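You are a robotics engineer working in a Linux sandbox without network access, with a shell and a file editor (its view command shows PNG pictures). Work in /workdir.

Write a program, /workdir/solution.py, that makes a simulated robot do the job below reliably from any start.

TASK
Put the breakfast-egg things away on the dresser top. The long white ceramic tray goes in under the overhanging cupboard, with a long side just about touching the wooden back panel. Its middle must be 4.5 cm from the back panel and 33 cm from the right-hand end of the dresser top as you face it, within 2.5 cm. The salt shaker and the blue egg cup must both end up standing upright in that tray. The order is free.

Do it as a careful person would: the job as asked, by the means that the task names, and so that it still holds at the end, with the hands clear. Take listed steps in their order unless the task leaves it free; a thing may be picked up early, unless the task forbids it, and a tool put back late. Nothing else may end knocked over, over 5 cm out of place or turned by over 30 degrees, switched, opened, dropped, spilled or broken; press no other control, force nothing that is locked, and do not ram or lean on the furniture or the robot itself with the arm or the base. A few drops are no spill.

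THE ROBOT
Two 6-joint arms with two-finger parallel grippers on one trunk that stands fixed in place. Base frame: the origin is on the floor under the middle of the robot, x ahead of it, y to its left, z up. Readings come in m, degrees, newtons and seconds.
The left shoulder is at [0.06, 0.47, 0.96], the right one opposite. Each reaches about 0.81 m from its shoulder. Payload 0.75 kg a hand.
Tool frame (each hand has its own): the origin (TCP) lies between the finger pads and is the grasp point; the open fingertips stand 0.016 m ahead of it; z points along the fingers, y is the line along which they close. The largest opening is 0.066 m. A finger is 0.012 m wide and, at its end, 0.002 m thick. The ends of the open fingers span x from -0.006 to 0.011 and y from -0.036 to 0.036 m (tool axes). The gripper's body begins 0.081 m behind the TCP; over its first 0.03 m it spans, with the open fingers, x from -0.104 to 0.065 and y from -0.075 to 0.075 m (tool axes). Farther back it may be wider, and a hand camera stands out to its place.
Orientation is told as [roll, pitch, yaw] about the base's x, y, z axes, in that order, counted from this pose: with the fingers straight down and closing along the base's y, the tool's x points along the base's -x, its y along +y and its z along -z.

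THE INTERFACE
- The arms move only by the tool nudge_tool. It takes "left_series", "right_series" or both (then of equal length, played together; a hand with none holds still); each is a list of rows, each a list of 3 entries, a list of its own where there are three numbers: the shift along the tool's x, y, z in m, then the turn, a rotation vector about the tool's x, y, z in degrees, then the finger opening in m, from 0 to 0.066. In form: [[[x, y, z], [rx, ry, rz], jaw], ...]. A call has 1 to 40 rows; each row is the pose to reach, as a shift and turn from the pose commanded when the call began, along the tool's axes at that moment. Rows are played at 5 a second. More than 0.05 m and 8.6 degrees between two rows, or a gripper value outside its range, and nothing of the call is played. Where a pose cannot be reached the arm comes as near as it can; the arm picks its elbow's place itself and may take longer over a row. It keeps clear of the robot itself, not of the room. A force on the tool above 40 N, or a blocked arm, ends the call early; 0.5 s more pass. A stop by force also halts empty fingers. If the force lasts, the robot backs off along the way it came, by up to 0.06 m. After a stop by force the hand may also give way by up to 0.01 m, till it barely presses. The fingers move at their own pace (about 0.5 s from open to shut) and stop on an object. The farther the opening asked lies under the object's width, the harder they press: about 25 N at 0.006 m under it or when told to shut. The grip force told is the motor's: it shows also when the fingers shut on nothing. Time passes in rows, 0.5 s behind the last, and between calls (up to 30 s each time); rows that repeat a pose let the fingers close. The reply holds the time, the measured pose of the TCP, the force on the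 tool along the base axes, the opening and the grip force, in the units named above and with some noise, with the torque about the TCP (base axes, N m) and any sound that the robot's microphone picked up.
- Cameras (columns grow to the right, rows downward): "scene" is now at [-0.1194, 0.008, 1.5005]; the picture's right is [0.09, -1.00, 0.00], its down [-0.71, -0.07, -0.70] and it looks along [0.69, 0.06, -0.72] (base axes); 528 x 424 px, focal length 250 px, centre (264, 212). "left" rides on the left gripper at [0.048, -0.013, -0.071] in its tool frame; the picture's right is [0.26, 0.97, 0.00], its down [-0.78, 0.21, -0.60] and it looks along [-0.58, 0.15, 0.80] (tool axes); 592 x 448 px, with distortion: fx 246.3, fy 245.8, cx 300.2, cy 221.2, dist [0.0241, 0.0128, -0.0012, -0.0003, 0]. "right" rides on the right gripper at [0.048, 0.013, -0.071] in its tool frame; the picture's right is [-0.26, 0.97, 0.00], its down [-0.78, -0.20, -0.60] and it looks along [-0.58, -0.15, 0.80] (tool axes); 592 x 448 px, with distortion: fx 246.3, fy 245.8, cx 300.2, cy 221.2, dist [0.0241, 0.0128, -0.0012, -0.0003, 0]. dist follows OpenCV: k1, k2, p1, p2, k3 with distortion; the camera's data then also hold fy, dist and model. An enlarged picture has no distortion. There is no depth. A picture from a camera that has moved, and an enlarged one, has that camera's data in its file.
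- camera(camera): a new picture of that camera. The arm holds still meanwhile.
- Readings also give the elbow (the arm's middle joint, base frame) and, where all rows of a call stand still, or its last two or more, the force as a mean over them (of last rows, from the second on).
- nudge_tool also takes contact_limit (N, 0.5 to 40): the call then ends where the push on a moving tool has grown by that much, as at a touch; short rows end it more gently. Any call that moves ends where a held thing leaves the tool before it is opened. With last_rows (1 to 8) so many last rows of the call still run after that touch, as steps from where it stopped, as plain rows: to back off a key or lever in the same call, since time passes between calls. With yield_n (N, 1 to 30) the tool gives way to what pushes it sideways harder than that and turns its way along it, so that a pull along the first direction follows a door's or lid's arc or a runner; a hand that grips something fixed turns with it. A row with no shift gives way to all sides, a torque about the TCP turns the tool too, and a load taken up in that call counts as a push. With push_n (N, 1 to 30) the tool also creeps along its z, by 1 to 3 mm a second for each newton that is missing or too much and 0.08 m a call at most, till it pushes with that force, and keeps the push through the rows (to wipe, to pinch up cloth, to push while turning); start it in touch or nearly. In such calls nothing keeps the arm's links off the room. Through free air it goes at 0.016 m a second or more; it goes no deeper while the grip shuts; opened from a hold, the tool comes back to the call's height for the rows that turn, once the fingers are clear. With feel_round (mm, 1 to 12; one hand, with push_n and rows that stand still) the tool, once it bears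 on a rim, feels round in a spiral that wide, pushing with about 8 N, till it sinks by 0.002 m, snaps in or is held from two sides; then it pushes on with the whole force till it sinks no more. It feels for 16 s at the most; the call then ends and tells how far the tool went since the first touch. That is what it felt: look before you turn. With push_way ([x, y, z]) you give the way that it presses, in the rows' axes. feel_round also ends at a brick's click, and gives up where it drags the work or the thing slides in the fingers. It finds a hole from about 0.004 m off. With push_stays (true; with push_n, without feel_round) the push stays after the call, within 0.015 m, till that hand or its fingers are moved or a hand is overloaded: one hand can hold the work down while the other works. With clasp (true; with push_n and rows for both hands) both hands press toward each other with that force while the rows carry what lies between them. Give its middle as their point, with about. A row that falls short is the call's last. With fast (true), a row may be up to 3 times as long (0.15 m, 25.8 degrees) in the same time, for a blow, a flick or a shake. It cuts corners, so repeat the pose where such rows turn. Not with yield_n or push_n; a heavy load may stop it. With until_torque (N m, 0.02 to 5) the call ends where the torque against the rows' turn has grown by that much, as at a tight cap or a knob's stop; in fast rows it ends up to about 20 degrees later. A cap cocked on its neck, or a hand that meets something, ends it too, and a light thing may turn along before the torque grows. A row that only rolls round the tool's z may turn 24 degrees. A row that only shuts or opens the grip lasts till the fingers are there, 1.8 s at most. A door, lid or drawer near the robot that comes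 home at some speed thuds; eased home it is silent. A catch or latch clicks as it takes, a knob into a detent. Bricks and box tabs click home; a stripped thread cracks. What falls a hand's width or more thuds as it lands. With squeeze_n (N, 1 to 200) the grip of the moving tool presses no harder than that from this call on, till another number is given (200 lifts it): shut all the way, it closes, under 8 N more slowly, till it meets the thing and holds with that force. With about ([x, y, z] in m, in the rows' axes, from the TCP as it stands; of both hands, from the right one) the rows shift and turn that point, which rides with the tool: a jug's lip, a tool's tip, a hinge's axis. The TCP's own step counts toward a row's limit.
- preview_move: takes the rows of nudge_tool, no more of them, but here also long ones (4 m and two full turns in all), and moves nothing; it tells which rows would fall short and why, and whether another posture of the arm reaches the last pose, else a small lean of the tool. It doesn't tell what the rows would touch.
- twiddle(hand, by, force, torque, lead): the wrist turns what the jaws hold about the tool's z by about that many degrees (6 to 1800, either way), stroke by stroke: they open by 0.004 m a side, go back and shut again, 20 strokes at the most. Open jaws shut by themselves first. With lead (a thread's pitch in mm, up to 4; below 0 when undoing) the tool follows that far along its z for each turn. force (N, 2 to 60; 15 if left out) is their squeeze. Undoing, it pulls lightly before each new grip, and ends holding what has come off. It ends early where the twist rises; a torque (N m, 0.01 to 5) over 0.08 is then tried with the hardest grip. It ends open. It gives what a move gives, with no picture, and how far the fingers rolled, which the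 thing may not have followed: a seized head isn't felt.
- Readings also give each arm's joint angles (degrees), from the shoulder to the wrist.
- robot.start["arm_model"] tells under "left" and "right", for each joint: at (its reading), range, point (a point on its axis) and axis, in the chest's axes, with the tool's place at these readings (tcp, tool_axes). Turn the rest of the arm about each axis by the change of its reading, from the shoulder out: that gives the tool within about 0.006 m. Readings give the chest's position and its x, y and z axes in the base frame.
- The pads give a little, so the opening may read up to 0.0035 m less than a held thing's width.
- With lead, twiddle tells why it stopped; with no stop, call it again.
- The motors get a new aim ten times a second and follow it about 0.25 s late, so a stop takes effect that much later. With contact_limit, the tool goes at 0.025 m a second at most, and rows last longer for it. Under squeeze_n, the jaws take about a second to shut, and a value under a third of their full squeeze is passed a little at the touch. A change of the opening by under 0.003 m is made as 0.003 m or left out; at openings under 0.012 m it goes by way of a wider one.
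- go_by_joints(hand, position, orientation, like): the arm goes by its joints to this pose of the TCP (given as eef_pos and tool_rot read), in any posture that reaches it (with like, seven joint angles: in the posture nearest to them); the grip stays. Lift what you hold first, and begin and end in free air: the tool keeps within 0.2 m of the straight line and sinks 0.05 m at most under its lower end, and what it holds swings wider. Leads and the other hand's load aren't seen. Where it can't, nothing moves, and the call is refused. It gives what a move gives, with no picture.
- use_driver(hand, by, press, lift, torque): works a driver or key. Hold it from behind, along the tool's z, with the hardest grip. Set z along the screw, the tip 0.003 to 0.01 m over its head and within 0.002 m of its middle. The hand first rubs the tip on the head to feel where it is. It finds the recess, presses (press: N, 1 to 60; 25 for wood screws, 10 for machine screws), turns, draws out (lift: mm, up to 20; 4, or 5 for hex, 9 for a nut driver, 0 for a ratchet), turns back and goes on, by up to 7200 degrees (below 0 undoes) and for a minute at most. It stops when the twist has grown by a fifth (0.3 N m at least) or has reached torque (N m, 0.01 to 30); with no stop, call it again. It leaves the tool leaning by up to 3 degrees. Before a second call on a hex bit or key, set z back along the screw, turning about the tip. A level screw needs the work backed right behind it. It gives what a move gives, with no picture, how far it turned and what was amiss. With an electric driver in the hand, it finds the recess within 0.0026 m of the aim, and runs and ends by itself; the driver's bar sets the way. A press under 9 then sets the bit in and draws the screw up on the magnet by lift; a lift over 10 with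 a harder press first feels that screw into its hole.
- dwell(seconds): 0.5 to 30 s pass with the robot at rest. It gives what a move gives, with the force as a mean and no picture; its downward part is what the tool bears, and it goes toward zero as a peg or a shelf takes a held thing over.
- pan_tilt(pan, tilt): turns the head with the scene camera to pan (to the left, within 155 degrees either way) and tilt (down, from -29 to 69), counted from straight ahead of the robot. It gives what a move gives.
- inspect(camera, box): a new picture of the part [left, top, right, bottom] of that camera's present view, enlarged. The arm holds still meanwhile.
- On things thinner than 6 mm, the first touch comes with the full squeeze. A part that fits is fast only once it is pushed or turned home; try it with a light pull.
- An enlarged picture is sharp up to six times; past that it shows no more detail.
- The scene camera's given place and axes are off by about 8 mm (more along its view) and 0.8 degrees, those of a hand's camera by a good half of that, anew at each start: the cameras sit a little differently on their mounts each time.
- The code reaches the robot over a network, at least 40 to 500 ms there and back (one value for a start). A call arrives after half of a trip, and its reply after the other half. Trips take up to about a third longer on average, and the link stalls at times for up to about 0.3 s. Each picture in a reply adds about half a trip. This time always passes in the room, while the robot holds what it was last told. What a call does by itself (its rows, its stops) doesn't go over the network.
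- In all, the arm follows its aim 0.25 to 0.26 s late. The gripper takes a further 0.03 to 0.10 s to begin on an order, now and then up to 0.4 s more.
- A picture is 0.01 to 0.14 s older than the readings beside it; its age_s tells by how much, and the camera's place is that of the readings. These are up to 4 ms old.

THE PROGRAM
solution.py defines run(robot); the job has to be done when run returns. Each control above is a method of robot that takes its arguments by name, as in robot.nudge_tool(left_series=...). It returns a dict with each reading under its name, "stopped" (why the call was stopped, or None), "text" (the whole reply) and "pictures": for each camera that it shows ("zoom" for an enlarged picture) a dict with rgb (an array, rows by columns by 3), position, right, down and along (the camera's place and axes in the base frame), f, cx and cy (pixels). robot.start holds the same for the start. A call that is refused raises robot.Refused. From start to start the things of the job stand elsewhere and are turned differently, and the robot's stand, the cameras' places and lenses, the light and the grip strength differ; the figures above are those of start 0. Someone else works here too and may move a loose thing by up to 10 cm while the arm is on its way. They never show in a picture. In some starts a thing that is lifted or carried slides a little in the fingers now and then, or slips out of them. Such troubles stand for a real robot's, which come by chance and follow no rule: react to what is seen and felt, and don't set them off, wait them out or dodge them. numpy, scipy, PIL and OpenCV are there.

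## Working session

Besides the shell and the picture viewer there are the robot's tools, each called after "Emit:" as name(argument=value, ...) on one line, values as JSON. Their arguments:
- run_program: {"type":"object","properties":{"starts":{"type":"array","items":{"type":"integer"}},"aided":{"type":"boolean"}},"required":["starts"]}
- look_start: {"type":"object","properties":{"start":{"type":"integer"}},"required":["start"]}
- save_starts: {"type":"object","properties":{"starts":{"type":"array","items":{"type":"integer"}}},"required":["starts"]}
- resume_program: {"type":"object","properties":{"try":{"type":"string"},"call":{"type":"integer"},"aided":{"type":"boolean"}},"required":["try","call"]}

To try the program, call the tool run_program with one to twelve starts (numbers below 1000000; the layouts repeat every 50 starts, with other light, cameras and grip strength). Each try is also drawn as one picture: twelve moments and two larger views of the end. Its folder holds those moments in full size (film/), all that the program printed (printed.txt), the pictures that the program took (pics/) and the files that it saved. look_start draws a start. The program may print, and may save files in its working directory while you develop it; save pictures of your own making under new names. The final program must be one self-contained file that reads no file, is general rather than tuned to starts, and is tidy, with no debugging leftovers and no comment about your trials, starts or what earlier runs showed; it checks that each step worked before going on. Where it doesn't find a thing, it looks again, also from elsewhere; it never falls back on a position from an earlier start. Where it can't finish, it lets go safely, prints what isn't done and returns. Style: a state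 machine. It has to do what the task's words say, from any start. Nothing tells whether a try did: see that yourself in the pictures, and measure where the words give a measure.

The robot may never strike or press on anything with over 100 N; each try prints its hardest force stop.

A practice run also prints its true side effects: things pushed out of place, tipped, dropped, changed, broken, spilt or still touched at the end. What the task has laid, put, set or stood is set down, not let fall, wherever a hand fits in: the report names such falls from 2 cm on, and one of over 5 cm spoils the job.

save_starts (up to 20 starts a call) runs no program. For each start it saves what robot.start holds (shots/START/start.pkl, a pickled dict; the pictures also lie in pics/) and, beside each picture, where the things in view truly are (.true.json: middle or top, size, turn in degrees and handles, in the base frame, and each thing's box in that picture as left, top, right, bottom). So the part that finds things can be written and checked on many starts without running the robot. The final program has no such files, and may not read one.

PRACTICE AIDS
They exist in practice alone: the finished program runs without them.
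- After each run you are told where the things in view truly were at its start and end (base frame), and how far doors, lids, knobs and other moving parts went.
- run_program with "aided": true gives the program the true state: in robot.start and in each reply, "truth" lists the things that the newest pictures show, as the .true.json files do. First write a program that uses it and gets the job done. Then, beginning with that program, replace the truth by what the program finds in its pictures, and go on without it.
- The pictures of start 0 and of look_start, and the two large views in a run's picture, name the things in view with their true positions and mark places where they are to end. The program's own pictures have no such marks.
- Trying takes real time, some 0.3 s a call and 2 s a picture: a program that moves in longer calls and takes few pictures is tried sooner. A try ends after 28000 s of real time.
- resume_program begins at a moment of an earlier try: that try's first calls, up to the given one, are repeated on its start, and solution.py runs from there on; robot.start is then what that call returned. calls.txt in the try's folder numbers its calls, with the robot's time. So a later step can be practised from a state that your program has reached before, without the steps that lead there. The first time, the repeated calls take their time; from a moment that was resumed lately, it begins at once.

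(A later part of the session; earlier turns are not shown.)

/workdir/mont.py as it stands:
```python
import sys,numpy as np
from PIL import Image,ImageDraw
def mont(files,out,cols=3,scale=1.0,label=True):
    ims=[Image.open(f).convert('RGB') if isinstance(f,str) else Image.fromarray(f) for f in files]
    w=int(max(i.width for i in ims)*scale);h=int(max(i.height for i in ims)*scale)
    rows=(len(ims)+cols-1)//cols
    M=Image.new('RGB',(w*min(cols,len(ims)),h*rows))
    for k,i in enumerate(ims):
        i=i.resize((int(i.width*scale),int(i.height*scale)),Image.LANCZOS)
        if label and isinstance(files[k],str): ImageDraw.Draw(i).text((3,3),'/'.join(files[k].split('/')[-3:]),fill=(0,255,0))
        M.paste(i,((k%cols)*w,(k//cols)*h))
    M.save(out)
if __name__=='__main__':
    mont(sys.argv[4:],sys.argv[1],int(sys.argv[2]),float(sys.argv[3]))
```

Emit:
run_program(starts=[3,17], aided=true)

```text
start 3: the program ran to its end; ended at 152 s after 86 calls; force stops 0; side effects: none; picture: runs/007_start3/film.png
truly, at the start (base frame, m): boiled potato dish middle [0.398, 0.033, 0.902], turned 0.0 degrees; dresser top top [0.536, 0.4, 0.89], turned -90.0 degrees; salt shaker middle [0.402, -0.152, 0.934], turned -1.0 degrees; egg cup middle [0.569, -0.112, 0.916], turned -138.0 degrees; right dresser drawer middle [0.476, 0.1, 0.774], slid to 0.0 (shut 0.0, open 0.272); wine glass middle [0.601, 0.132, 1.334], turned -103.0 degrees; wine glass middle [0.598, 0.032, 1.334], turned -77.0 degrees; wine glass middle [0.602, -0.068, 1.334], turned -81.0 degrees; wine glass middle [0.601, 0.242, 1.334], turned -104.0 degrees
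truly, at the end (base frame, m): boiled potato dish middle [0.71, 0.091, 0.902], turned -4.0 degrees; dresser top top [0.536, 0.4, 0.89], turned -90.0 degrees; salt shaker middle [0.717, 0.128, 0.939], turned 7.0 degrees; egg cup middle [0.712, 0.036, 0.921], turned -128.0 degrees; green coffee cup middle [0.592, 0.56, 1.292], turned -91.0 degrees; pasta caddy lid middle [0.647, 0.522, 1.015], turned to -0.0 degrees (shut 0.0, open 100.0); left dresser drawer middle [0.476, 0.7, 0.774], slid to 0.0 (shut 0.0, open 0.272); sugar caddy lid middle [0.648, 0.672, 0.995], turned to -0.0 degrees (shut 0.0, open 100.0); pasta caddy middle [0.65, 0.522, 0.95], turned -90.0 degrees; sugar caddy middle [0.65, 0.672, 0.94], turned -90.0 degrees; tea caddy lid middle [0.647, 0.372, 0.995], turned to -0.0 degrees (shut 0.0, open 100.0); saucer middle [0.634, 0.699, 1.274], turned -93.0 degrees; saucer middle [0.634, 0.699, 1.281], turned -93.0 degrees
truly, parts that move: right dresser drawer slides from 0 (shut) to 272 (open) mm: 0 at the start, 0 to 0 on the way, 0 at the end; pasta caddy lid turns from 0 (shut) to 100 (open) degrees: -0 at the start, -0 to -0 on the way, -0 at the end; left dresser drawer slides from 0 (shut) to 272 (open) mm: 0 at the start, 0 to 0 on the way, 0 at the end; sugar caddy lid turns from 0 (shut) to 100 (open) degrees: -0 at the start, -0 to -0 on the way, -0 at the end; tea caddy lid turns from 0 (shut) to 100 (open) degrees: -0 at the start, -0 to -0 on the way, -0 at the end
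6.7
    egg cup [0.402, -0.019, 0.921] -125.0 0
right grip 0.06 0.0605 0.1
right go [ 0.366 -0.051  0.999] err [2.  0.5 1.7] [ 0.1 -0.4 -0.2] bend 86 F [9.1, 13.8, -1.4] t 93.2
    egg cup [0.403, -0.019, 0.921] -125.0 0
right grip 0.066 0.066 0.0
right go [ 0.33 -0.12  1.06] err [-0.5 -1.  -0.3] [-0.1  0.   0.1] bend 92 F [8.1, 10.1, 0.2] t 97.3
right go [ 0.26 -0.45  1.08] err [1.  0.5 1.4] [ 0.1 -0.4  0.2] bend 107 F [1.5, 2.2, -9.9] t 100.9
left grip 0.032 0.032 0.1
left go [0.346 0.13  1.038] err [ 0.1  1.3 -0.5] [0.4 0.2 0.2] bend 90 F [-3.9, 12.6, -1.5] t 107.4
left go [0.356 0.13  0.963] err [ 0.  -0.2 -0.8] [-0.   0.   0.2] bend 97 F [-0.8, -2.4, 5.8] t 110.3
    boiled potato dish [0.398, 0.033, 0.902] 0.0 0
left go [0.386 0.13  0.918] err [-0.7  0.  -0.5] [-0.1 -0.2 -0. ] bend 98 F [2.0, -0.3, 5.0] t 115.4
    boiled potato dish [0.398, 0.033, 0.902] 0.0 0
    tcp [0.3853 0.13   0.9175] 0.032
left grip 0.0 0.0043 32.7
    boiled potato dish [0.394, 0.022, 0.902] -2.0 0
    tcp [0.385  0.1305 0.917 ] 0.0043
left go [0.386 0.197 0.918] err [-0.7 -1.6  0.6] [-0.6 -0.   0.2] bend 111 F [6.6, -15.4, -5.9] t 121.1
    boiled potato dish [0.392, 0.087, 0.903] -4.0 0
    tcp [0.3853 0.1954 0.9186] 0.0043
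left go [0.465 0.197 0.918] err [-1.7 -0.5 -0.3] [-0.1  0.2  0.1] bend 99 F [-11.7, 7.2, 2.0] t 125.2
    boiled potato dish [0.468, 0.088, 0.902] -5.0 0
    tcp [0.4635 0.1965 0.9177] 0.0043
left go [0.544 0.197 0.918] err [-0.3 -0.6 -0.9] [-0.2  0.4  0.2] bend 84 F [-13.9, 8.5, 3.3] t 129.2
    boiled potato dish [0.549, 0.087, 0.902] -5.0 0
    tcp [0.5442 0.1964 0.9171] 0.0043
left go [0.624 0.197 0.918] err [ 0.1  0.1 -1.4] [-0.   0.   0.2] bend 64 F [-16.0, 10.7, 2.0] t 133.2
    boiled potato dish [0.63, 0.089, 0.903] -5.0 0
    tcp [0.6239 0.1971 0.9166] 0.0045
left go [0.703 0.197 0.918] err [-0.4  0.1 -1.7] [0.1 0.2 0.5] bend 33 F [-26.1, 12.9, 0.3] t 137.3
    boiled potato dish [0.71, 0.091, 0.902] -4.0 0
    tcp [0.7026 0.1971 0.9163] 0.0045
left grip 0.03 0.0305 0.0
    boiled potato dish [0.71, 0.091, 0.902] -4.0 0
    tcp [0.7038 0.2004 0.9156] 0.0305
left go [0.673 0.197 0.978] err [-0.1  0.2 -2. ] [ 0.5  0.2 -0.3] bend 41 F [25.1, -13.6, -0.7] t 143.3
    boiled potato dish [0.71, 0.091, 0.902] -4.0 0
    tcp [0.6729 0.1972 0.976 ] 0.0305
left go [0.45 0.22 1.08] err [ 0.2 -1.1  0. ] [ 0.   0.  -0.1] bend 79 F [12.6, -9.6, 1.2] t 147.5
left go [0.26 0.55 1.08] err [-0.6  2.3  0.8] [ 0.3 -0.5  0.2] bend 106 F [-2.1, -4.2, -6.0] t 151.5

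start 17: the program ran to its end; ended at 179 s after 86 calls; force stops 1, the hardest at 40 N; side effects: salt shaker tipped; egg cup tipped; caddy tea was pushed out of place; picture: runs/007_start17/film.png
truly, at the start (base frame, m): boiled potato dish middle [0.36, 0.062, 0.902], turned 0.0 degrees; dresser top top [0.536, 0.4, 0.89], turned -90.0 degrees; salt shaker middle [0.39, -0.154, 0.934], turned -171.0 degrees; egg cup middle [0.541, -0.094, 0.916], turned -13.0 degrees; right dresser drawer middle [0.476, 0.1, 0.774], slid to 0.0 (shut 0.0, open 0.272); wine glass middle [0.601, 0.132, 1.334], turned -103.0 degrees; wine glass middle [0.602, -0.068, 1.334], turned -81.0 degrees; wine glass middle [0.598, 0.032, 1.334], turned -77.0 degrees; wine glass middle [0.601, 0.242, 1.334], turned -104.0 degrees
truly, at the end (base frame, m): boiled potato dish middle [0.686, 0.252, 0.902], turned 25.0 degrees; dresser top top [0.536, 0.4, 0.89], turned -90.0 degrees; egg cup middle [0.705, 0.205, 0.917], turned 24.0 degrees; green coffee cup middle [0.592, 0.56, 1.292], turned -91.0 degrees; pasta caddy lid middle [0.647, 0.526, 1.015], turned to -0.0 degrees (shut 0.0, open 100.0); left dresser drawer middle [0.476, 0.7, 0.774], slid to 0.0 (shut 0.0, open 0.272); sugar caddy lid middle [0.648, 0.676, 0.995], turned to -0.0 degrees (shut 0.0, open 100.0); pasta caddy middle [0.65, 0.526, 0.95], turned -90.0 degrees; sugar caddy middle [0.65, 0.676, 0.94], turned -90.0 degrees; saucer middle [0.634, 0.699, 1.274], turned -93.0 degrees
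truly, parts that move: right dresser drawer slides from 0 (shut) to 272 (open) mm: 0 at the start, 0 to 0 on the way, 0 at the end; pasta caddy lid turns from 0 (shut) to 100 (open) degrees: -0 at the start, -0 to -0 on the way, -0 at the end; left dresser drawer slides from 0 (shut) to 272 (open) mm: 0 at the start, 0 to 0 on the way, 0 at the end; sugar caddy lid turns from 0 (shut) to 100 (open) degrees: -0 at the start, -0 to -0 on the way, -0 at the end; tea caddy lid turns from 0 (shut) to 100 (open) degrees: -0 at the start, -0 to -0 on the way, -0 at the end
ight go [0.331 0.127 0.997] err [-0.2  0.1 -8.8] [-0.9  0.5  0. ] bend 43 F [11.2, 26.4, 1.3] t 116.4
    egg cup [0.36, 0.212, 0.917] -10.0 87
right grip 0.066 0.0656 0.1
right go [ 0.33 -0.12  1.06] err [-2.  -2.6 -5.2] [-1.   0.7 -0.2] bend 92 F [8.2, 13.4, 1.8] t 122.9
right go [ 0.26 -0.45  1.08] err [0.5 1.6 6.4] [ 0.3 -0.7  0.4] bend 107 F [0.3, 2.0, -10.0] t 126.8
left go [0.258 0.315 1.054] err [ 0.4 -0.7  2.5] [-0.5  0.1  0.2] bend 124 F [-1.0, 8.7, -6.5] t 130.8
left go [0.258 0.265 0.964] err [-0.5 -1.4 -0.5] [-0.5 -0.  -0.3] bend 131 F [0.6, -0.9, 8.3] t 134.6
left go [0.278 0.265 0.914] err [1.  0.3 0.9] [-0.1 -0.   0. ] bend 135 F [-1.6, -2.0, 6.9] t 139.0
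    boiled potato dish [0.357, 0.265, 0.902] -11.0 0
    tcp [0.2795 0.2653 0.9149] 0.0659
left go [0.342 0.265 0.914] err [-0.   0.4 -0.8] [ 0.1  0.1 -0.3] bend 129 F [-10.1, 7.8, 1.3] t 143.1
    boiled potato dish [0.397, 0.262, 0.902] -2.0 0
    tcp [0.3423 0.2654 0.9132] 0.0659
left go [0.406 0.265 0.914] err [-0.5  0.1 -1.4] [ 0.7  0.2 -0.3] bend 121 F [-10.9, 7.9, 2.1] t 147.1
    boiled potato dish [0.46, 0.26, 0.902] -2.0 0
    tcp [0.4057 0.2651 0.9126] 0.0659
left go [0.47  0.265 0.914] err [-1.9 -0.3 -2.1] [0.1 0.4 0.3] bend 111 F [-12.0, 7.1, 2.2] t 151.3
    boiled potato dish [0.522, 0.258, 0.902] -1.0 0
    tcp [0.4681 0.2647 0.9119] 0.0659
left go [0.534 0.265 0.914] err [-1.  0. -2.] [-0.3  0.3  0.4] bend 99 F [-16.6, 6.9, 2.2] t 155.7
    boiled potato dish [0.598, 0.248, 0.902] 12.0 0
    tcp [0.5328 0.265  0.912 ] 0.0659
left go [0.598 0.265 0.914] err [-1.3 -0.5 -2.4] [ 0.1  0.1 -0.1] bend 85 F [-15.9, 7.5, 1.7] t 159.9
    boiled potato dish [0.676, 0.249, 0.902] 25.0 0
    tcp [0.5964 0.2645 0.9116] 0.0659
SETBACK the left arm was stopped in row 8 (left hand): the force on the tool passed its limit at 40 N (the readings are from after the stop); the commanded pose is now the measured one
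left go [0.662 0.265 0.914] err [-40.3 -28.4  -7.8] [-1.4  0.9 -1.2] bend 75 F [13.3, -10.7, 1.9] t 163.3
    boiled potato dish [0.686, 0.252, 0.902] 25.0 0
    tcp [0.6212 0.2366 0.9062] 0.0659
left go [0.601 0.265 0.954] err [ 0.4  7.8 14.1] [-0.9 -0.7  0.9] bend 81 F [16.2, -8.9, -4.2] t 168.2
    boiled potato dish [0.686, 0.252, 0.902] 25.0 0
    tcp [0.6019 0.2728 0.9681] 0.0659
left go [0.45 0.22 1.08] err [-0.7  6.   9.9] [-0.6 -0.9  0.8] bend 79 F [-0.3, 2.4, -8.8] t 172.5
left go [0.26 0.55 1.08] err [-3.5  5.3  3.2] [-0.8 -1.2  0.7] bend 106 F [-1.7, -3.3, -9.5] t 176.8
```

```bash
cd /workdir; head -40 runs/007_start17/printed.txt | cut -c1-170; python3 mont.py m.png 4 0.67 $(ls runs/007_start3/pics/*left.png | tail -n +2 | head -12)
```

```text
left go [0.26 0.55 1.08] err [ 0.8 -0.2  2.5] [ 0.3 -0.4 -0.1] bend 105 F [-7.6, -5.4, -6.6] t 6.9
right go [ 0.26 -0.45  1.08] err [ 0.4  1.  -0.1] [ 0.2 -0.  -0.2] bend 108 F [8.0, 3.0, 8.6] t 10.7
right go [ 0.3  -0.3   1.08] err [-0.2 -0.7  3.3] [ 0.2 -0.7  0.3] bend 109 F [-6.1, -5.6, -5.7] t 18.2
right go [ 0.332 -0.209  1.05 ] err [1.3 2.1 0.6] [ 0.  -0.1  0.2] bend 108 F [-6.6, -8.5, -3.5] t 21.3
right go [ 0.359 -0.184  1.003] err [-1.2  0.8 -0.8] [-0.   0.5  0.2] bend 109 F [-10.2, -8.1, -5.2] t 26.5
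right go [ 0.39  -0.154  0.948] err [-0.9  0.  -1.3] [-0.2 -0.2  0.3] bend 106 F [-9.4, -9.3, 0.5] t 30.8
right grip 0.0 0.0362 17.5
right go [ 0.39  -0.154  0.988] err [-1.1  0.9 -0.5] [ 0.2  0.3 -0.5] bend 102 F [-0.1, -0.2, -11.0] t 37.6
    salt shaker [0.393, -0.144, 0.938] -169.0 1
right go [0.328 0.042 0.99 ] err [ 1.2 -1.4 -4.4] [-0.9 -0.4  0.1] bend 71 F [-7.5, -18.4, -4.1] t 43.5
right go [0.36  0.104 0.99 ] err [-0.2 -0.6 -0.9] [-0.   0.1 -0. ] bend 46 F [8.6, 19.9, -1.1] t 52.6
    salt shaker [0.359, 0.11, 0.939] -157.0 5
right go [0.36  0.103 0.989] err [-0.2 -0.2  0.6] [ 0.1 -0.1 -0. ] bend 46 F [8.7, 17.3, -1.5] t 55.0
    salt shaker [0.359, 0.11, 0.939] -157.0 5
right grip 0.06 0.0605 0.1
right go [0.333 0.063 1.052] err [0.7 0.7 5. ] [ 0.7 -0.4  0.1] bend 55 F [10.6, 20.5, 3.3] t 61.2
    salt shaker [0.357, 0.107, 0.934] -157.0 0
right grip 0.066 0.0659 0.1
right go [ 0.33 -0.12  1.06] err [-0.8  0.1  1.6] [ 0.3 -0.   0.2] bend 91 F [7.5, 13.4, 3.3] t 67.7
right go [ 0.478 -0.143  1.032] err [-0.1 -0.7  3.5] [-0.1 -0.2  0. ] bend 79 F [-13.4, -7.8, -3.9] t 71.4
right go [ 0.507 -0.121  0.985] err [ 0.8  0.1 -0.7] [-0.2 -0.1  0.1] bend 75 F [-13.4, -10.4, -0.1] t 74.9
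right go [ 0.541 -0.094  0.93 ] err [ 0.3 -0.8 -0.4] [0.  0.1 0.1] bend 67 F [-15.0, -12.5, 0.8] t 79.1
right grip 0.0 0.0397 19.1
right go [ 0.541 -0.094  0.97 ] err [-0.3 -1.  -2.4] [-0.1  0.2 -0. ] bend 64 F [1.0, 0.6, -9.9] t 85.9
    egg cup [0.537, -0.093, 0.953] -13.0 1
right go [0.333 0.119 0.972] err [ 0.7  0.2 -0.5] [-0.   0.2 -0.3] bend 48 F [-10.3, -24.2, -5.9] t 93.5
right go [0.363 0.182 0.972] err [ -6.4 -12.1   7.4] [ 1.1 -0.5  0.3] bend 4 F [-0.8, -2.7, -5.2] t 105.1
    egg cup [0.352, 0.171, 0.965] 7.0 1
right go [0.357 0.17  0.935] err [ 1.1  0.1 20.1] [ 1.2 -1.1  0.3] bend 22 F [13.3, 28.3, 12.1] t 109.5
    egg cup [0.352, 0.17, 0.941] 8.0 1
right grip 0.06 0.0598 0.1
right go [0.331 0.127 0.997] err [-0.2  0.1 -8.8] [-0.9  0.5  0. ] bend 43 F [11.2, 26.4, 1.3] t 116.4
    egg cup [0.36, 0.212, 0.917] -10.0 87
right grip 0.066 0.0656 0.1
right go [ 0.33 -0.12  1.06] err [-2.  -2.6 -5.2] [-1.   0.7 -0.2] bend 92 F [8.2, 13.4, 1.8] t 122.9
right go [ 0.26 -0.45  1.08] err [0.5 1.6 6.4] [ 0.3 -0.7  0.4] bend 107 F [0.3, 2.0, -10.0] t 126.8
left go [0.258 0.315 1.054] err [ 0.4 -0.7  2.5] [-0.5  0.1  0.2] bend 124 F [-1.0, 8.7, -6.5] t 130.8
left go [0.258 0.265 0.964] err [-0.5 -1.4 -0.5] [-0.5 -0.  -0.3] bend 131 F [0.6, -0.9, 8.3] t 134.6
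left go [0.278 0.265 0.914] err [1.  0.3 0.9] [-0.1 -0.   0. ] bend 135 F [-1.6, -2.0, 6.9] t 139.0
    boiled potato dish [0.357, 0.265, 0.902] -11.0 0
```

View /workdir/m.png

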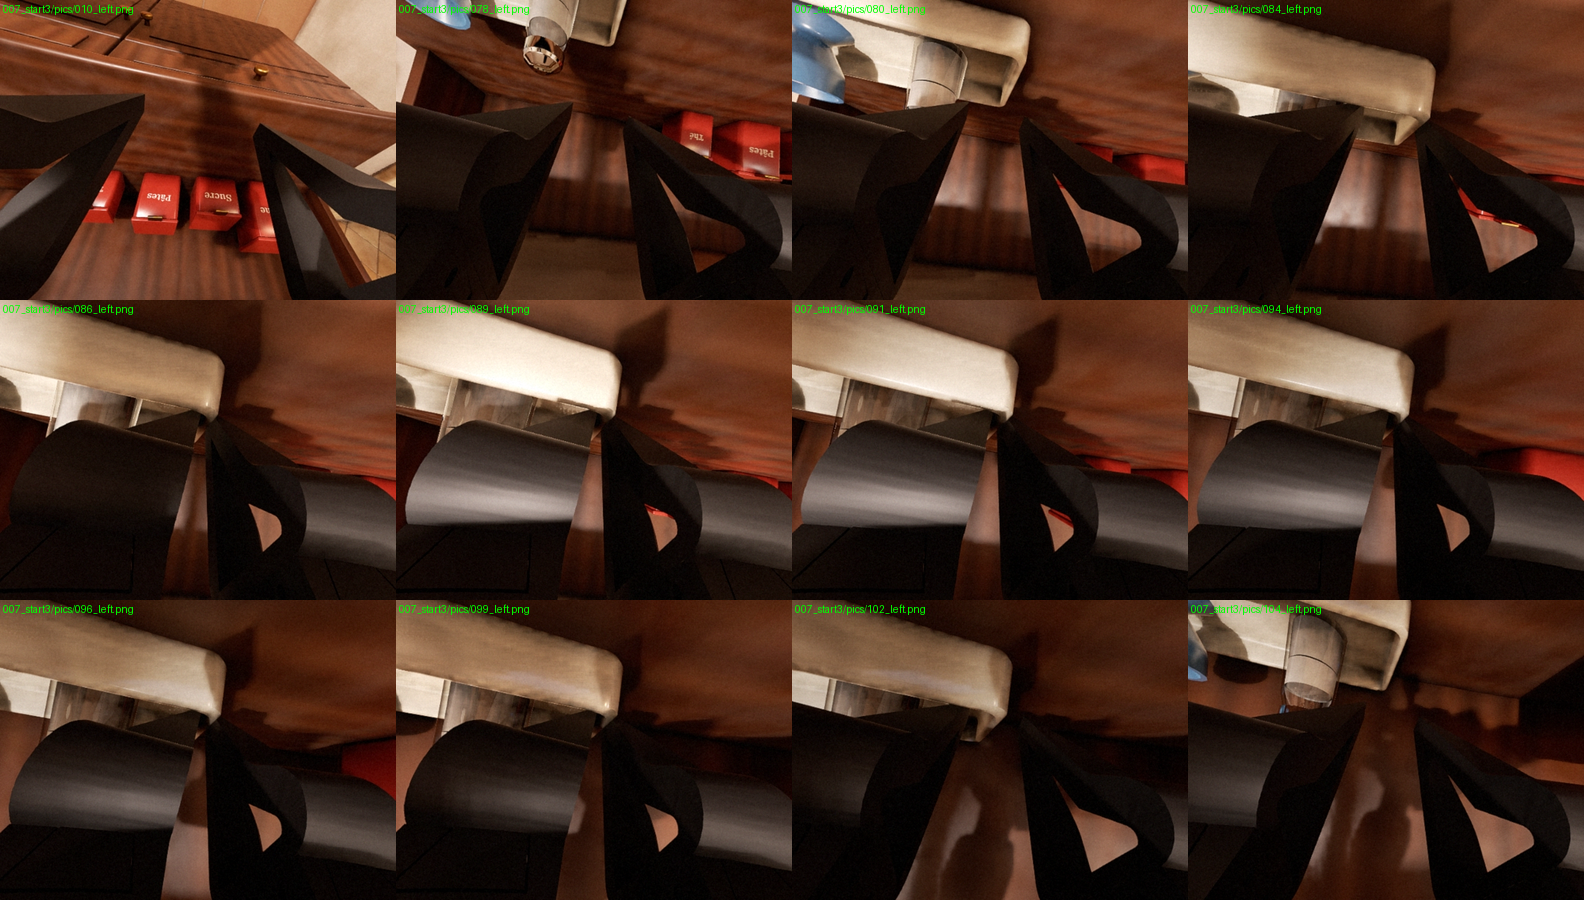

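```bash
cd /workdir; python3 mont.py m.png 4 0.67 $(ls runs/007_start17/pics/*right.png | tail -n +3 | head -8) $(ls runs/007_start3/pics/*right.png | tail -n +12 | head -8); python3 - <<'E'
import pickle
for s in (17,3):
  for e in pickle.load(open(f'/workdir/runs/007_start{s}/log.pkl','rb')):
    if e['cam']=='right': t=e['truth']['salt shaker' if 'salt' in e['tag'] else 'egg cup']; print(s,e['tag'],t['centre'],t['tilt'],e['r']['right_eef_pos'],e['r']['right_finger_gap'],e['r']['right_grasp_force'],e['r']['time_s'])
E
```

```text
17 finger [0.541, -0.094, 0.916] 0 [0.2603, -0.4494, 1.0796] 0.0659 0.0 12.4
17 salt [0.39, -0.154, 0.934] 0 [0.3335, -0.2073, 1.051] 0.0659 0.1 21.3
17 salt [0.39, -0.154, 0.934] 0 [0.3577, -0.183, 1.0024] 0.0659 0.0 26.5
17 salt [0.39, -0.154, 0.934] 0 [0.3891, -0.154, 0.9467] 0.0659 0.0 30.8
17 saltheld [0.388, -0.152, 0.934] 0 [0.3922, -0.1539, 0.9477] 0.0362 17.5 34.2
17 saltheld [0.393, -0.144, 0.938] 1 [0.3889, -0.1531, 0.9875] 0.0323 19.4 37.6
17 saltnear [0.329, 0.048, 0.935] 4 [0.3288, 0.0406, 0.9856] 0.0323 19.0 43.5
17 saltover [0.359, 0.11, 0.939] 5 [0.3598, 0.1034, 0.9891] 0.0323 19.3 52.6
17 saltdown [0.359, 0.11, 0.939] 5 [0.3596, 0.1032, 0.9897] 0.0323 19.2 55.0
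17 saltleft [0.357, 0.107, 0.934] 0 [0.3332, 0.0632, 1.0572] 0.0605 0.1 61.2
17 cup [0.541, -0.094, 0.916] 0 [0.4778, -0.144, 1.0359] 0.0659 0.0 71.4
17 cup [0.541, -0.094, 0.916] 0 [0.5078, -0.1204, 0.9845] 0.0659 0.0 74.9
17 cup [0.541, -0.094, 0.916] 0 [0.5413, -0.0948, 0.9296] 0.0659 0.0 79.1
17 cupheld [0.538, -0.09, 0.916] 0 [0.5426, -0.0928, 0.9312] 0.0397 19.1 82.5
17 cupheld [0.537, -0.093, 0.953] 1 [0.5407, -0.095, 0.9676] 0.0397 19.4 85.9
17 cupnear [0.329, 0.12, 0.957] 0 [0.3342, 0.1187, 0.9715] 0.0397 18.6 93.5
17 cupover [0.352, 0.171, 0.965] 1 [0.3566, 0.1699, 0.9794] 0.0397 19.2 105.1
17 cupdown [0.352, 0.17, 0.941] 1 [0.3577, 0.17, 0.9555] 0.0397 19.3 109.5
17 cupleft [0.36, 0.212, 0.917] 87 [0.3304, 0.1267, 0.9886] 0.0598 0.0 116.4
3 finger [0.569, -0.112, 0.916] 0 [0.2603, -0.45, 1.0793] 0.066 0.0 11.5
3 salt [0.402, -0.152, 0.934] 0 [0.3435, -0.2063, 1.0508] 0.066 0.0 18.5
3 salt [0.402, -0.152, 0.934] 0 [0.3704, -0.1811, 1.003] 0.066 0.1 21.4
3 salt [0.402, -0.152, 0.934] 0 [0.402, -0.1521, 0.9477] 0.066 0.1 25.0
3 saltheld [0.405, -0.155, 0.934] 0 [0.4039, -0.1506, 0.9496] 0.0365 19.6 27.8
3 saltheld [0.402, -0.156, 0.97] 1 [0.4018, -0.1524, 0.9852] 0.0365 19.7 30.7
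3 saltnear [0.364, 0.009, 0.969] 2 [0.3628, 0.0135, 0.9853] 0.0365 19.4 35.5
3 saltover [0.399, 0.071, 0.974] 1 [0.3981, 0.0756, 0.9907] 0.0365 20.3 40.6
3 saltdown [0.402, 0.071, 0.939] 1 [0.4003, 0.0757, 0.9556] 0.0365 19.6 44.0
3 saltleft [0.402, 0.071, 0.939] 0 [0.3679, 0.0363, 1.0203] 0.0595 0.2 50.6
3 cup [0.569, -0.112, 0.916] 0 [0.5028, -0.1595, 1.0334] 0.0655 0.0 59.3
3 cup [0.569, -0.112, 0.916] 0 [0.5338, -0.1369, 0.9858] 0.0655 0.0 62.2
3 cup [0.569, -0.112, 0.916] 0 [0.5685, -0.112, 0.93] 0.0655 0.1 65.8
3 cupheld [0.572, -0.116, 0.916] 1 [0.5689, -0.1115, 0.9305] 0.0405 19.0 68.5
3 cupheld [0.57, -0.114, 0.951] 1 [0.5676, -0.11, 0.9648] 0.0405 19.7 71.3
3 cupnear [0.359, -0.076, 0.96] 0 [0.3563, -0.0725, 0.9755] 0.0405 18.7 76.8
3 cupover [0.402, -0.018, 0.957] 1 [0.3986, -0.0144, 0.9722] 0.0405 19.8 83.3
3 cupdown [0.402, -0.019, 0.921] 0 [0.3988, -0.0146, 0.9365] 0.0405 19.4 86.7
3 cupleft [0.403, -0.019, 0.921] 0 [0.3681, -0.0508, 1.001] 0.0605 0.2 93.2
```

View /workdir/m.png

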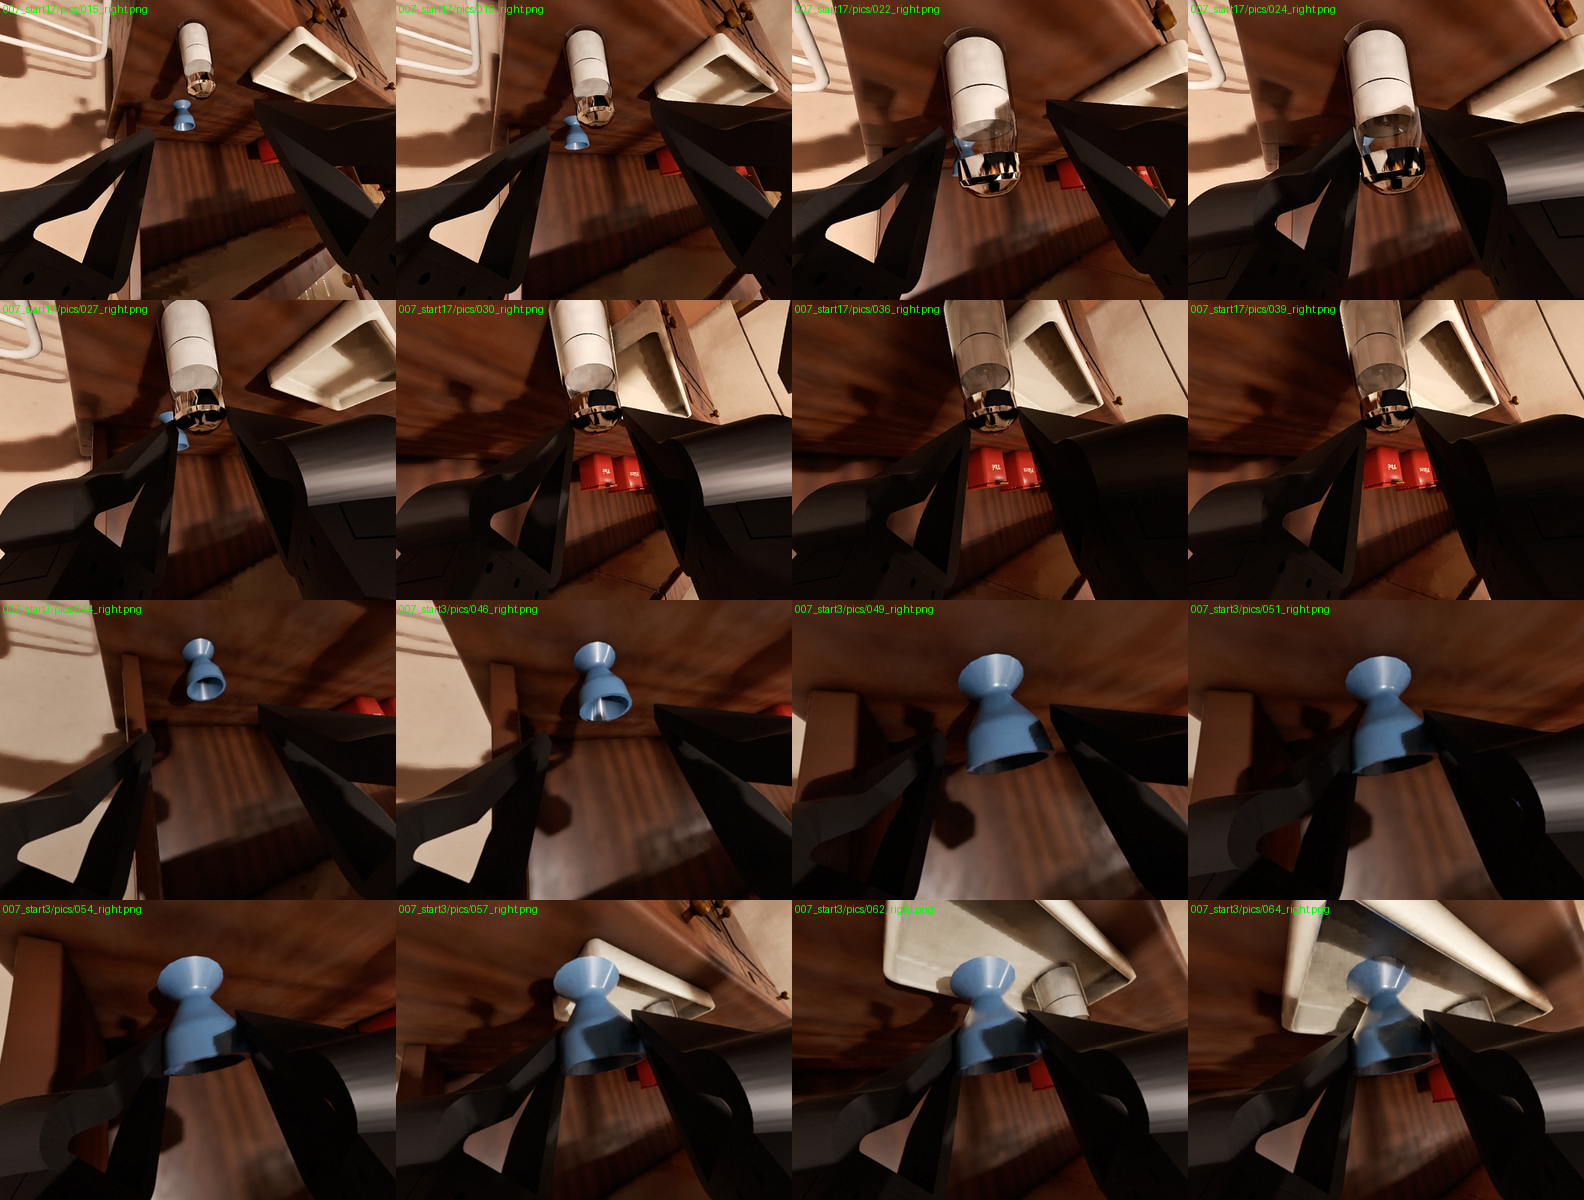

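```bash
cd /workdir && ls -la . dev runs && cat dev/p0_head.py dev/p1_arm.py
```

```text
.:
total 10148
drwxr-xr-x  7 agent agent    4096 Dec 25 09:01 .
drwxr-xr-x 22 root  root     4096 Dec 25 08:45 ..
drwxr-xr-x  2 agent agent    4096 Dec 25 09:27 dev
-rw-r--r--  1 agent agent     903 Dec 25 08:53 geo0.py
-rw-r--r--  1 agent agent 2356737 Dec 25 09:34 m.png
-rw-r--r--  1 agent agent 2990470 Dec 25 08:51 m0.png
-rw-r--r--  1 agent agent 2901959 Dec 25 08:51 m1.png
-rw-r--r--  1 agent agent 2070502 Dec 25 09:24 m2.png
-rw-r--r--  1 agent agent     761 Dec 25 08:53 mont.py
drwxr-xr-x  2 agent agent    4096 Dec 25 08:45 pics
drwxr-xr-x 13 agent agent    4096 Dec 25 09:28 runs
drwxr-xr-x 22 agent agent    4096 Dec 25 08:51 shots
-rw-r--r--  1 agent agent   13969 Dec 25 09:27 solution.py
drwxr-xr-x  3 agent agent    4096 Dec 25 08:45 start0
-rw-r--r--  1 agent agent    1199 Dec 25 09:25 t.py
-rw-r--r--  1 agent agent     651 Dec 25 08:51 truthlist.py

dev:
total 52
drwxr-xr-x 2 agent agent 4096 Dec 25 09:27 .
drwxr-xr-x 7 agent agent 4096 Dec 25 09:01 ..
-rw-r--r-- 1 agent agent 2370 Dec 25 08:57 base0.py
-rw-r--r-- 1 agent agent 1401 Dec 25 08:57 ex1.py
-rw-r--r-- 1 agent agent 1968 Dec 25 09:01 ex2.py
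-rw-r--r-- 1 agent agent 1661 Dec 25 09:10 ex3.py
-rw-r--r-- 1 agent agent 2542 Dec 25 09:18 ex4.py
-rw-r--r-- 1 agent agent 3663 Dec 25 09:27 ex5.py
-rw-r--r-- 1 agent agent 1819 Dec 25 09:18 exlib.py
-rw-r--r-- 1 agent agent 1379 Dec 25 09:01 kin0.py
-rw-r--r-- 1 agent agent 1211 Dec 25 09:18 p0_head.py
-rw-r--r-- 1 agent agent 7276 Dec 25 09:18 p1_arm.py

runs:
total 52
drwxr-xr-x 13 agent agent 4096 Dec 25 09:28 .
drwxr-xr-x  7 agent agent 4096 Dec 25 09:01 ..
drwxr-xr-x  4 agent agent 4096 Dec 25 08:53 002_start0
drwxr-xr-x  4 agent agent 4096 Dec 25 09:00 003_start6
drwxr-xr-x  4 agent agent 4096 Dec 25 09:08 004_start0
drwxr-xr-x  4 agent agent 4096 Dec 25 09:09 004_start3
drwxr-xr-x  4 agent agent 4096 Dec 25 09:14 005_start1
drwxr-xr-x  4 agent agent 4096 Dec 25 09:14 005_start12
drwxr-xr-x  4 agent agent 4096 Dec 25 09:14 005_start2
drwxr-xr-x  4 agent agent 4096 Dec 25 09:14 005_start7
drwxr-xr-x  4 agent agent 4096 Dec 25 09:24 006_start17
drwxr-xr-x  4 agent agent 4096 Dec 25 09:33 007_start17
drwxr-xr-x  4 agent agent 4096 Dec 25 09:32 007_start3
"""Stand the salt shaker and the egg cup in the tray and put the tray against the back panel.

Lengths are in metres and, unless a name says otherwise, in the robot's base frame.
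"""
import itertools
from dataclasses import dataclass, field, replace

import cv2
import numpy as np
from scipy import ndimage
from scipy.spatial.transform import Rotation

UP = np.array([0.0, 0.0, 1.0])


class Setback(Exception):
    """A step did not work out; the state machine recovers and looks at the scene again."""


def unit(vector):
    return vector / np.linalg.norm(vector, axis=-1, keepdims=True)


def rot_z(angle):
    c, s = np.cos(angle), np.sin(angle)
    o, i = np.zeros_like(c), np.ones_like(c)
    return np.stack([c, -s, o, s, c, o, o, o, i], -1).reshape(np.shape(c) + (3, 3))


def rot_y(angle):
    c, s = np.cos(angle), np.sin(angle)
    o, i = np.zeros_like(c), np.ones_like(c)
    return np.stack([c, o, s, o, i, o, -s, o, c], -1).reshape(np.shape(c) + (3, 3))


def rot_of(vector):
    return Rotation.from_rotvec(vector).as_matrix()


def vector_of(rotation):
    return Rotation.from_matrix(rotation).as_rotvec()


def heading(azimuth):
    return np.array([np.cos(azimuth), np.sin(azimuth), 0.0])


# ---------------------------------------------------------------------------------------------
# Arms
# ---------------------------------------------------------------------------------------------

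SHOULDER = {"left": np.array([0.06, 0.47, 0.96]), "right": np.array([0.06, -0.47, 0.96])}
UPPER_ARM, FOREARM, HAND_LENGTH = 0.3059, 0.3, 0.1997
FINGERS_DOWN = np.diag([-1.0, 1.0, -1.0])
OPEN = 0.066
ROW_TIME = 0.2


@dataclass
class Pose:
    """A place and its axes (the columns of rot)."""

    pos: np.ndarray
    rot: np.ndarray

    def apply(self, points):
        return points @ self.rot.T + self.pos

    def local(self, points):
        return (points - self.pos) @ self.rot

    def then(self, other):
        return Pose(self.apply(other.pos), self.rot @ other.rot)

    def inverse(self):
        return Pose(-self.rot.T @ self.pos, self.rot.T)

    def shifted(self, shift):
        return Pose(self.pos + shift, self.rot)

    def toward(self, other, share):
        turn = vector_of(self.rot.T @ other.rot)
        return Pose(self.pos + share * (other.pos - self.pos), self.rot @ rot_of(share * turn))

    def distance(self, other):
        """The length and the angle of the way to another pose."""
        return np.linalg.norm(other.pos - self.pos), np.linalg.norm(vector_of(self.rot.T @ other.rot))


def tool_axes(azimuth, pitch):
    """Fingers pointing along azimuth, pitch below the level, closing along a level line."""
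    return rot_z(azimuth) @ rot_y(pitch + np.pi / 2)


def joints_of(side, pose):
    """Waist, upper arm's lean, elbow's bend, forearm roll, wrist pitch and wrist roll."""
    wrist = pose.pos - HAND_LENGTH * pose.rot[:, 2] - SHOULDER[side]
    cosine = (wrist @ wrist - UPPER_ARM**2 - FOREARM**2) / (2 * UPPER_ARM * FOREARM)
    bend = np.arccos(np.clip(cosine, -1, 1))
    waist = np.arctan2(wrist[1], wrist[0])
    lean = np.arctan2(np.hypot(wrist[0], wrist[1]), wrist[2]) - np.arctan2(
        FOREARM * np.sin(bend), UPPER_ARM + FOREARM * np.cos(bend))
    rest = (rot_z(waist) @ rot_y(lean + bend)).T @ pose.rot
    return np.array([waist, lean, bend, np.arctan2(rest[1, 2], rest[0, 2]),
                     np.arccos(np.clip(rest[2, 2], -1, 1)), np.arctan2(rest[2, 1], -rest[2, 0])])


def chain_of(side, joints):
    """The elbow, the wrist and the tool's pose at these joint angles."""
    waist, lean, bend, roll, pitch, twist = joints
    upper, fore = rot_z(waist) @ rot_y(lean), rot_z(waist) @ rot_y(lean + bend)
    elbow = SHOULDER[side] + UPPER_ARM * upper[:, 2]
    wrist = elbow + FOREARM * fore[:, 2]
    rot = fore @ rot_z(roll) @ rot_y(pitch) @ rot_z(twist)
    return elbow, wrist, Pose(wrist + HAND_LENGTH * rot[:, 2], rot)


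def friction_lag(joints):
    """Reading less command of each joint while it rises (first row) and falls (second row)."""
    shoulder = 1.7 + 1.6 * np.sin(joints[1])
    return np.radians([[-0.2, 0.05, -0.12, -0.28, -0.37, -0.28], [0.2, shoulder, 1.2, 0.28, 0.45, 0.28]])


class Link:
    """Calls the robot and keeps its newest readings."""

    def __init__(self, robot):
        self.robot = robot
        self.readings = dict(robot.start)

    def call(self, control, **arguments):
        try:
            reply = getattr(self.robot, control)(**arguments)
        except self.robot.Refused as refusal:
            raise Setback(f"{control} was refused: {refusal}") from refusal
        self.readings.update(reply)
        return reply


class Arm:
    """One arm. Its commands lead each joint by its friction lag, so the tool keeps to the path."""

    def __init__(self, link, side):
        self.link, self.side = link, side
        self.jaw = OPEN
        self.aim = self.pose()
        self.lag_bias = np.zeros((2, 6))

    def reading(self, name):
        return self.link.readings[f"{self.side}_{name}"]

    def pose(self):
        turn = Rotation.from_euler("xyz", self.reading("tool_rot"), degrees=True).as_matrix()
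        return Pose(np.array(self.reading("eef_pos"), float), turn @ FINGERS_DOWN)

    def gap(self):
        return self.reading("finger_gap")

    def take_over(self):
        """Command the present pose, so that the commanded pose is known from here on."""
        self.aim = self.pose()
        self.link.call("go_by_joints", hand=self.side, position=list(self.reading("eef_pos")),
                       orientation=list(self.reading("tool_rot")), like=list(self.reading("joint angles")))

    def grip(self, jaw, **options):
        self.jaw = jaw
        self._play([self.aim] * 3, **options)

    def move(self, *waypoints, speed=0.1, within=None):
        """Go through the poses in straight lines and, if asked, trim the last one to a distance."""
        self._follow(waypoints, speed)
        for _ in range(3 if within else 0):
            if self.pose().distance(waypoints[-1])[0] <= within:
                break
            self._follow(waypoints[-1:], min(speed, 0.03))

    def _follow(self, waypoints, speed):
        path = [self.pose()]
        for goal in waypoints:
            begin = path[-1]
            length, angle = begin.distance(goal)
            seconds = 1.4 * max(length / speed, angle / (4.0 * speed))
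            count = int(np.ceil(seconds / ROW_TIME)) + 1
            shares = (1 - np.cos(np.pi * np.arange(1, count + 1) / count)) / 2
            path += [begin.toward(goal, share) for share in shares]
        wanted = np.unwrap([joints_of(self.side, pose) for pose in path], axis=0)
        reached, command = wanted[0].copy(), joints_of(self.side, self.aim)
        way, run, aims = np.zeros(6, int), np.zeros(6), []
        for joints in wanted[1:]:
            step = joints - reached
            moves = np.abs(step) > np.radians(0.04)
            new_way = np.where(moves, step < 0, way).astype(int)
            run = np.where(new_way == way, run, 0) + np.abs(step) * moves
            way = new_way
            lag = (friction_lag(joints) + self.lag_bias)[way, np.arange(6)]
            command = np.where(moves, joints - lag, command)
            reached = np.where(moves, joints, reached)
            aims.append(chain_of(self.side, command)[2])
        self._play(aims + aims[-1:])
        miss = (joints_of(self.side, self.pose()) - wanted[-1] + np.pi) % (2 * np.pi) - np.pi
        learnt = self.lag_bias[way, np.arange(6)] + 0.6 * miss * (run > 0)
        self.lag_bias[way, np.arange(6)] = np.clip(learnt, -np.radians(0.7), np.radians(0.7))

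    def _play(self, aims, **options):
        steps, last = [], self.aim
        for aim in aims:
            length, angle = last.distance(aim)
            parts = int(max(length / 0.045, angle / np.radians(8))) + 1
            steps += [last.toward(aim, (k + 1) / parts) for k in range(parts)]
            last = aim
        for first in range(0, len(steps), 40):
            batch = steps[first:first + 40]
            rows = [[self.aim.local(aim.pos).tolist(),
                     np.degrees(vector_of(self.aim.rot.T @ aim.rot)).tolist(), self.jaw] for aim in batch]
            reply = self.link.call("nudge_tool", **{f"{self.side}_series": rows}, **options)
            if reply["stopped"]:
                self.aim = self.pose()
                raise Setback(f"the {self.side} arm was {reply['stopped']}")
            self.aim = batch[-1]
```

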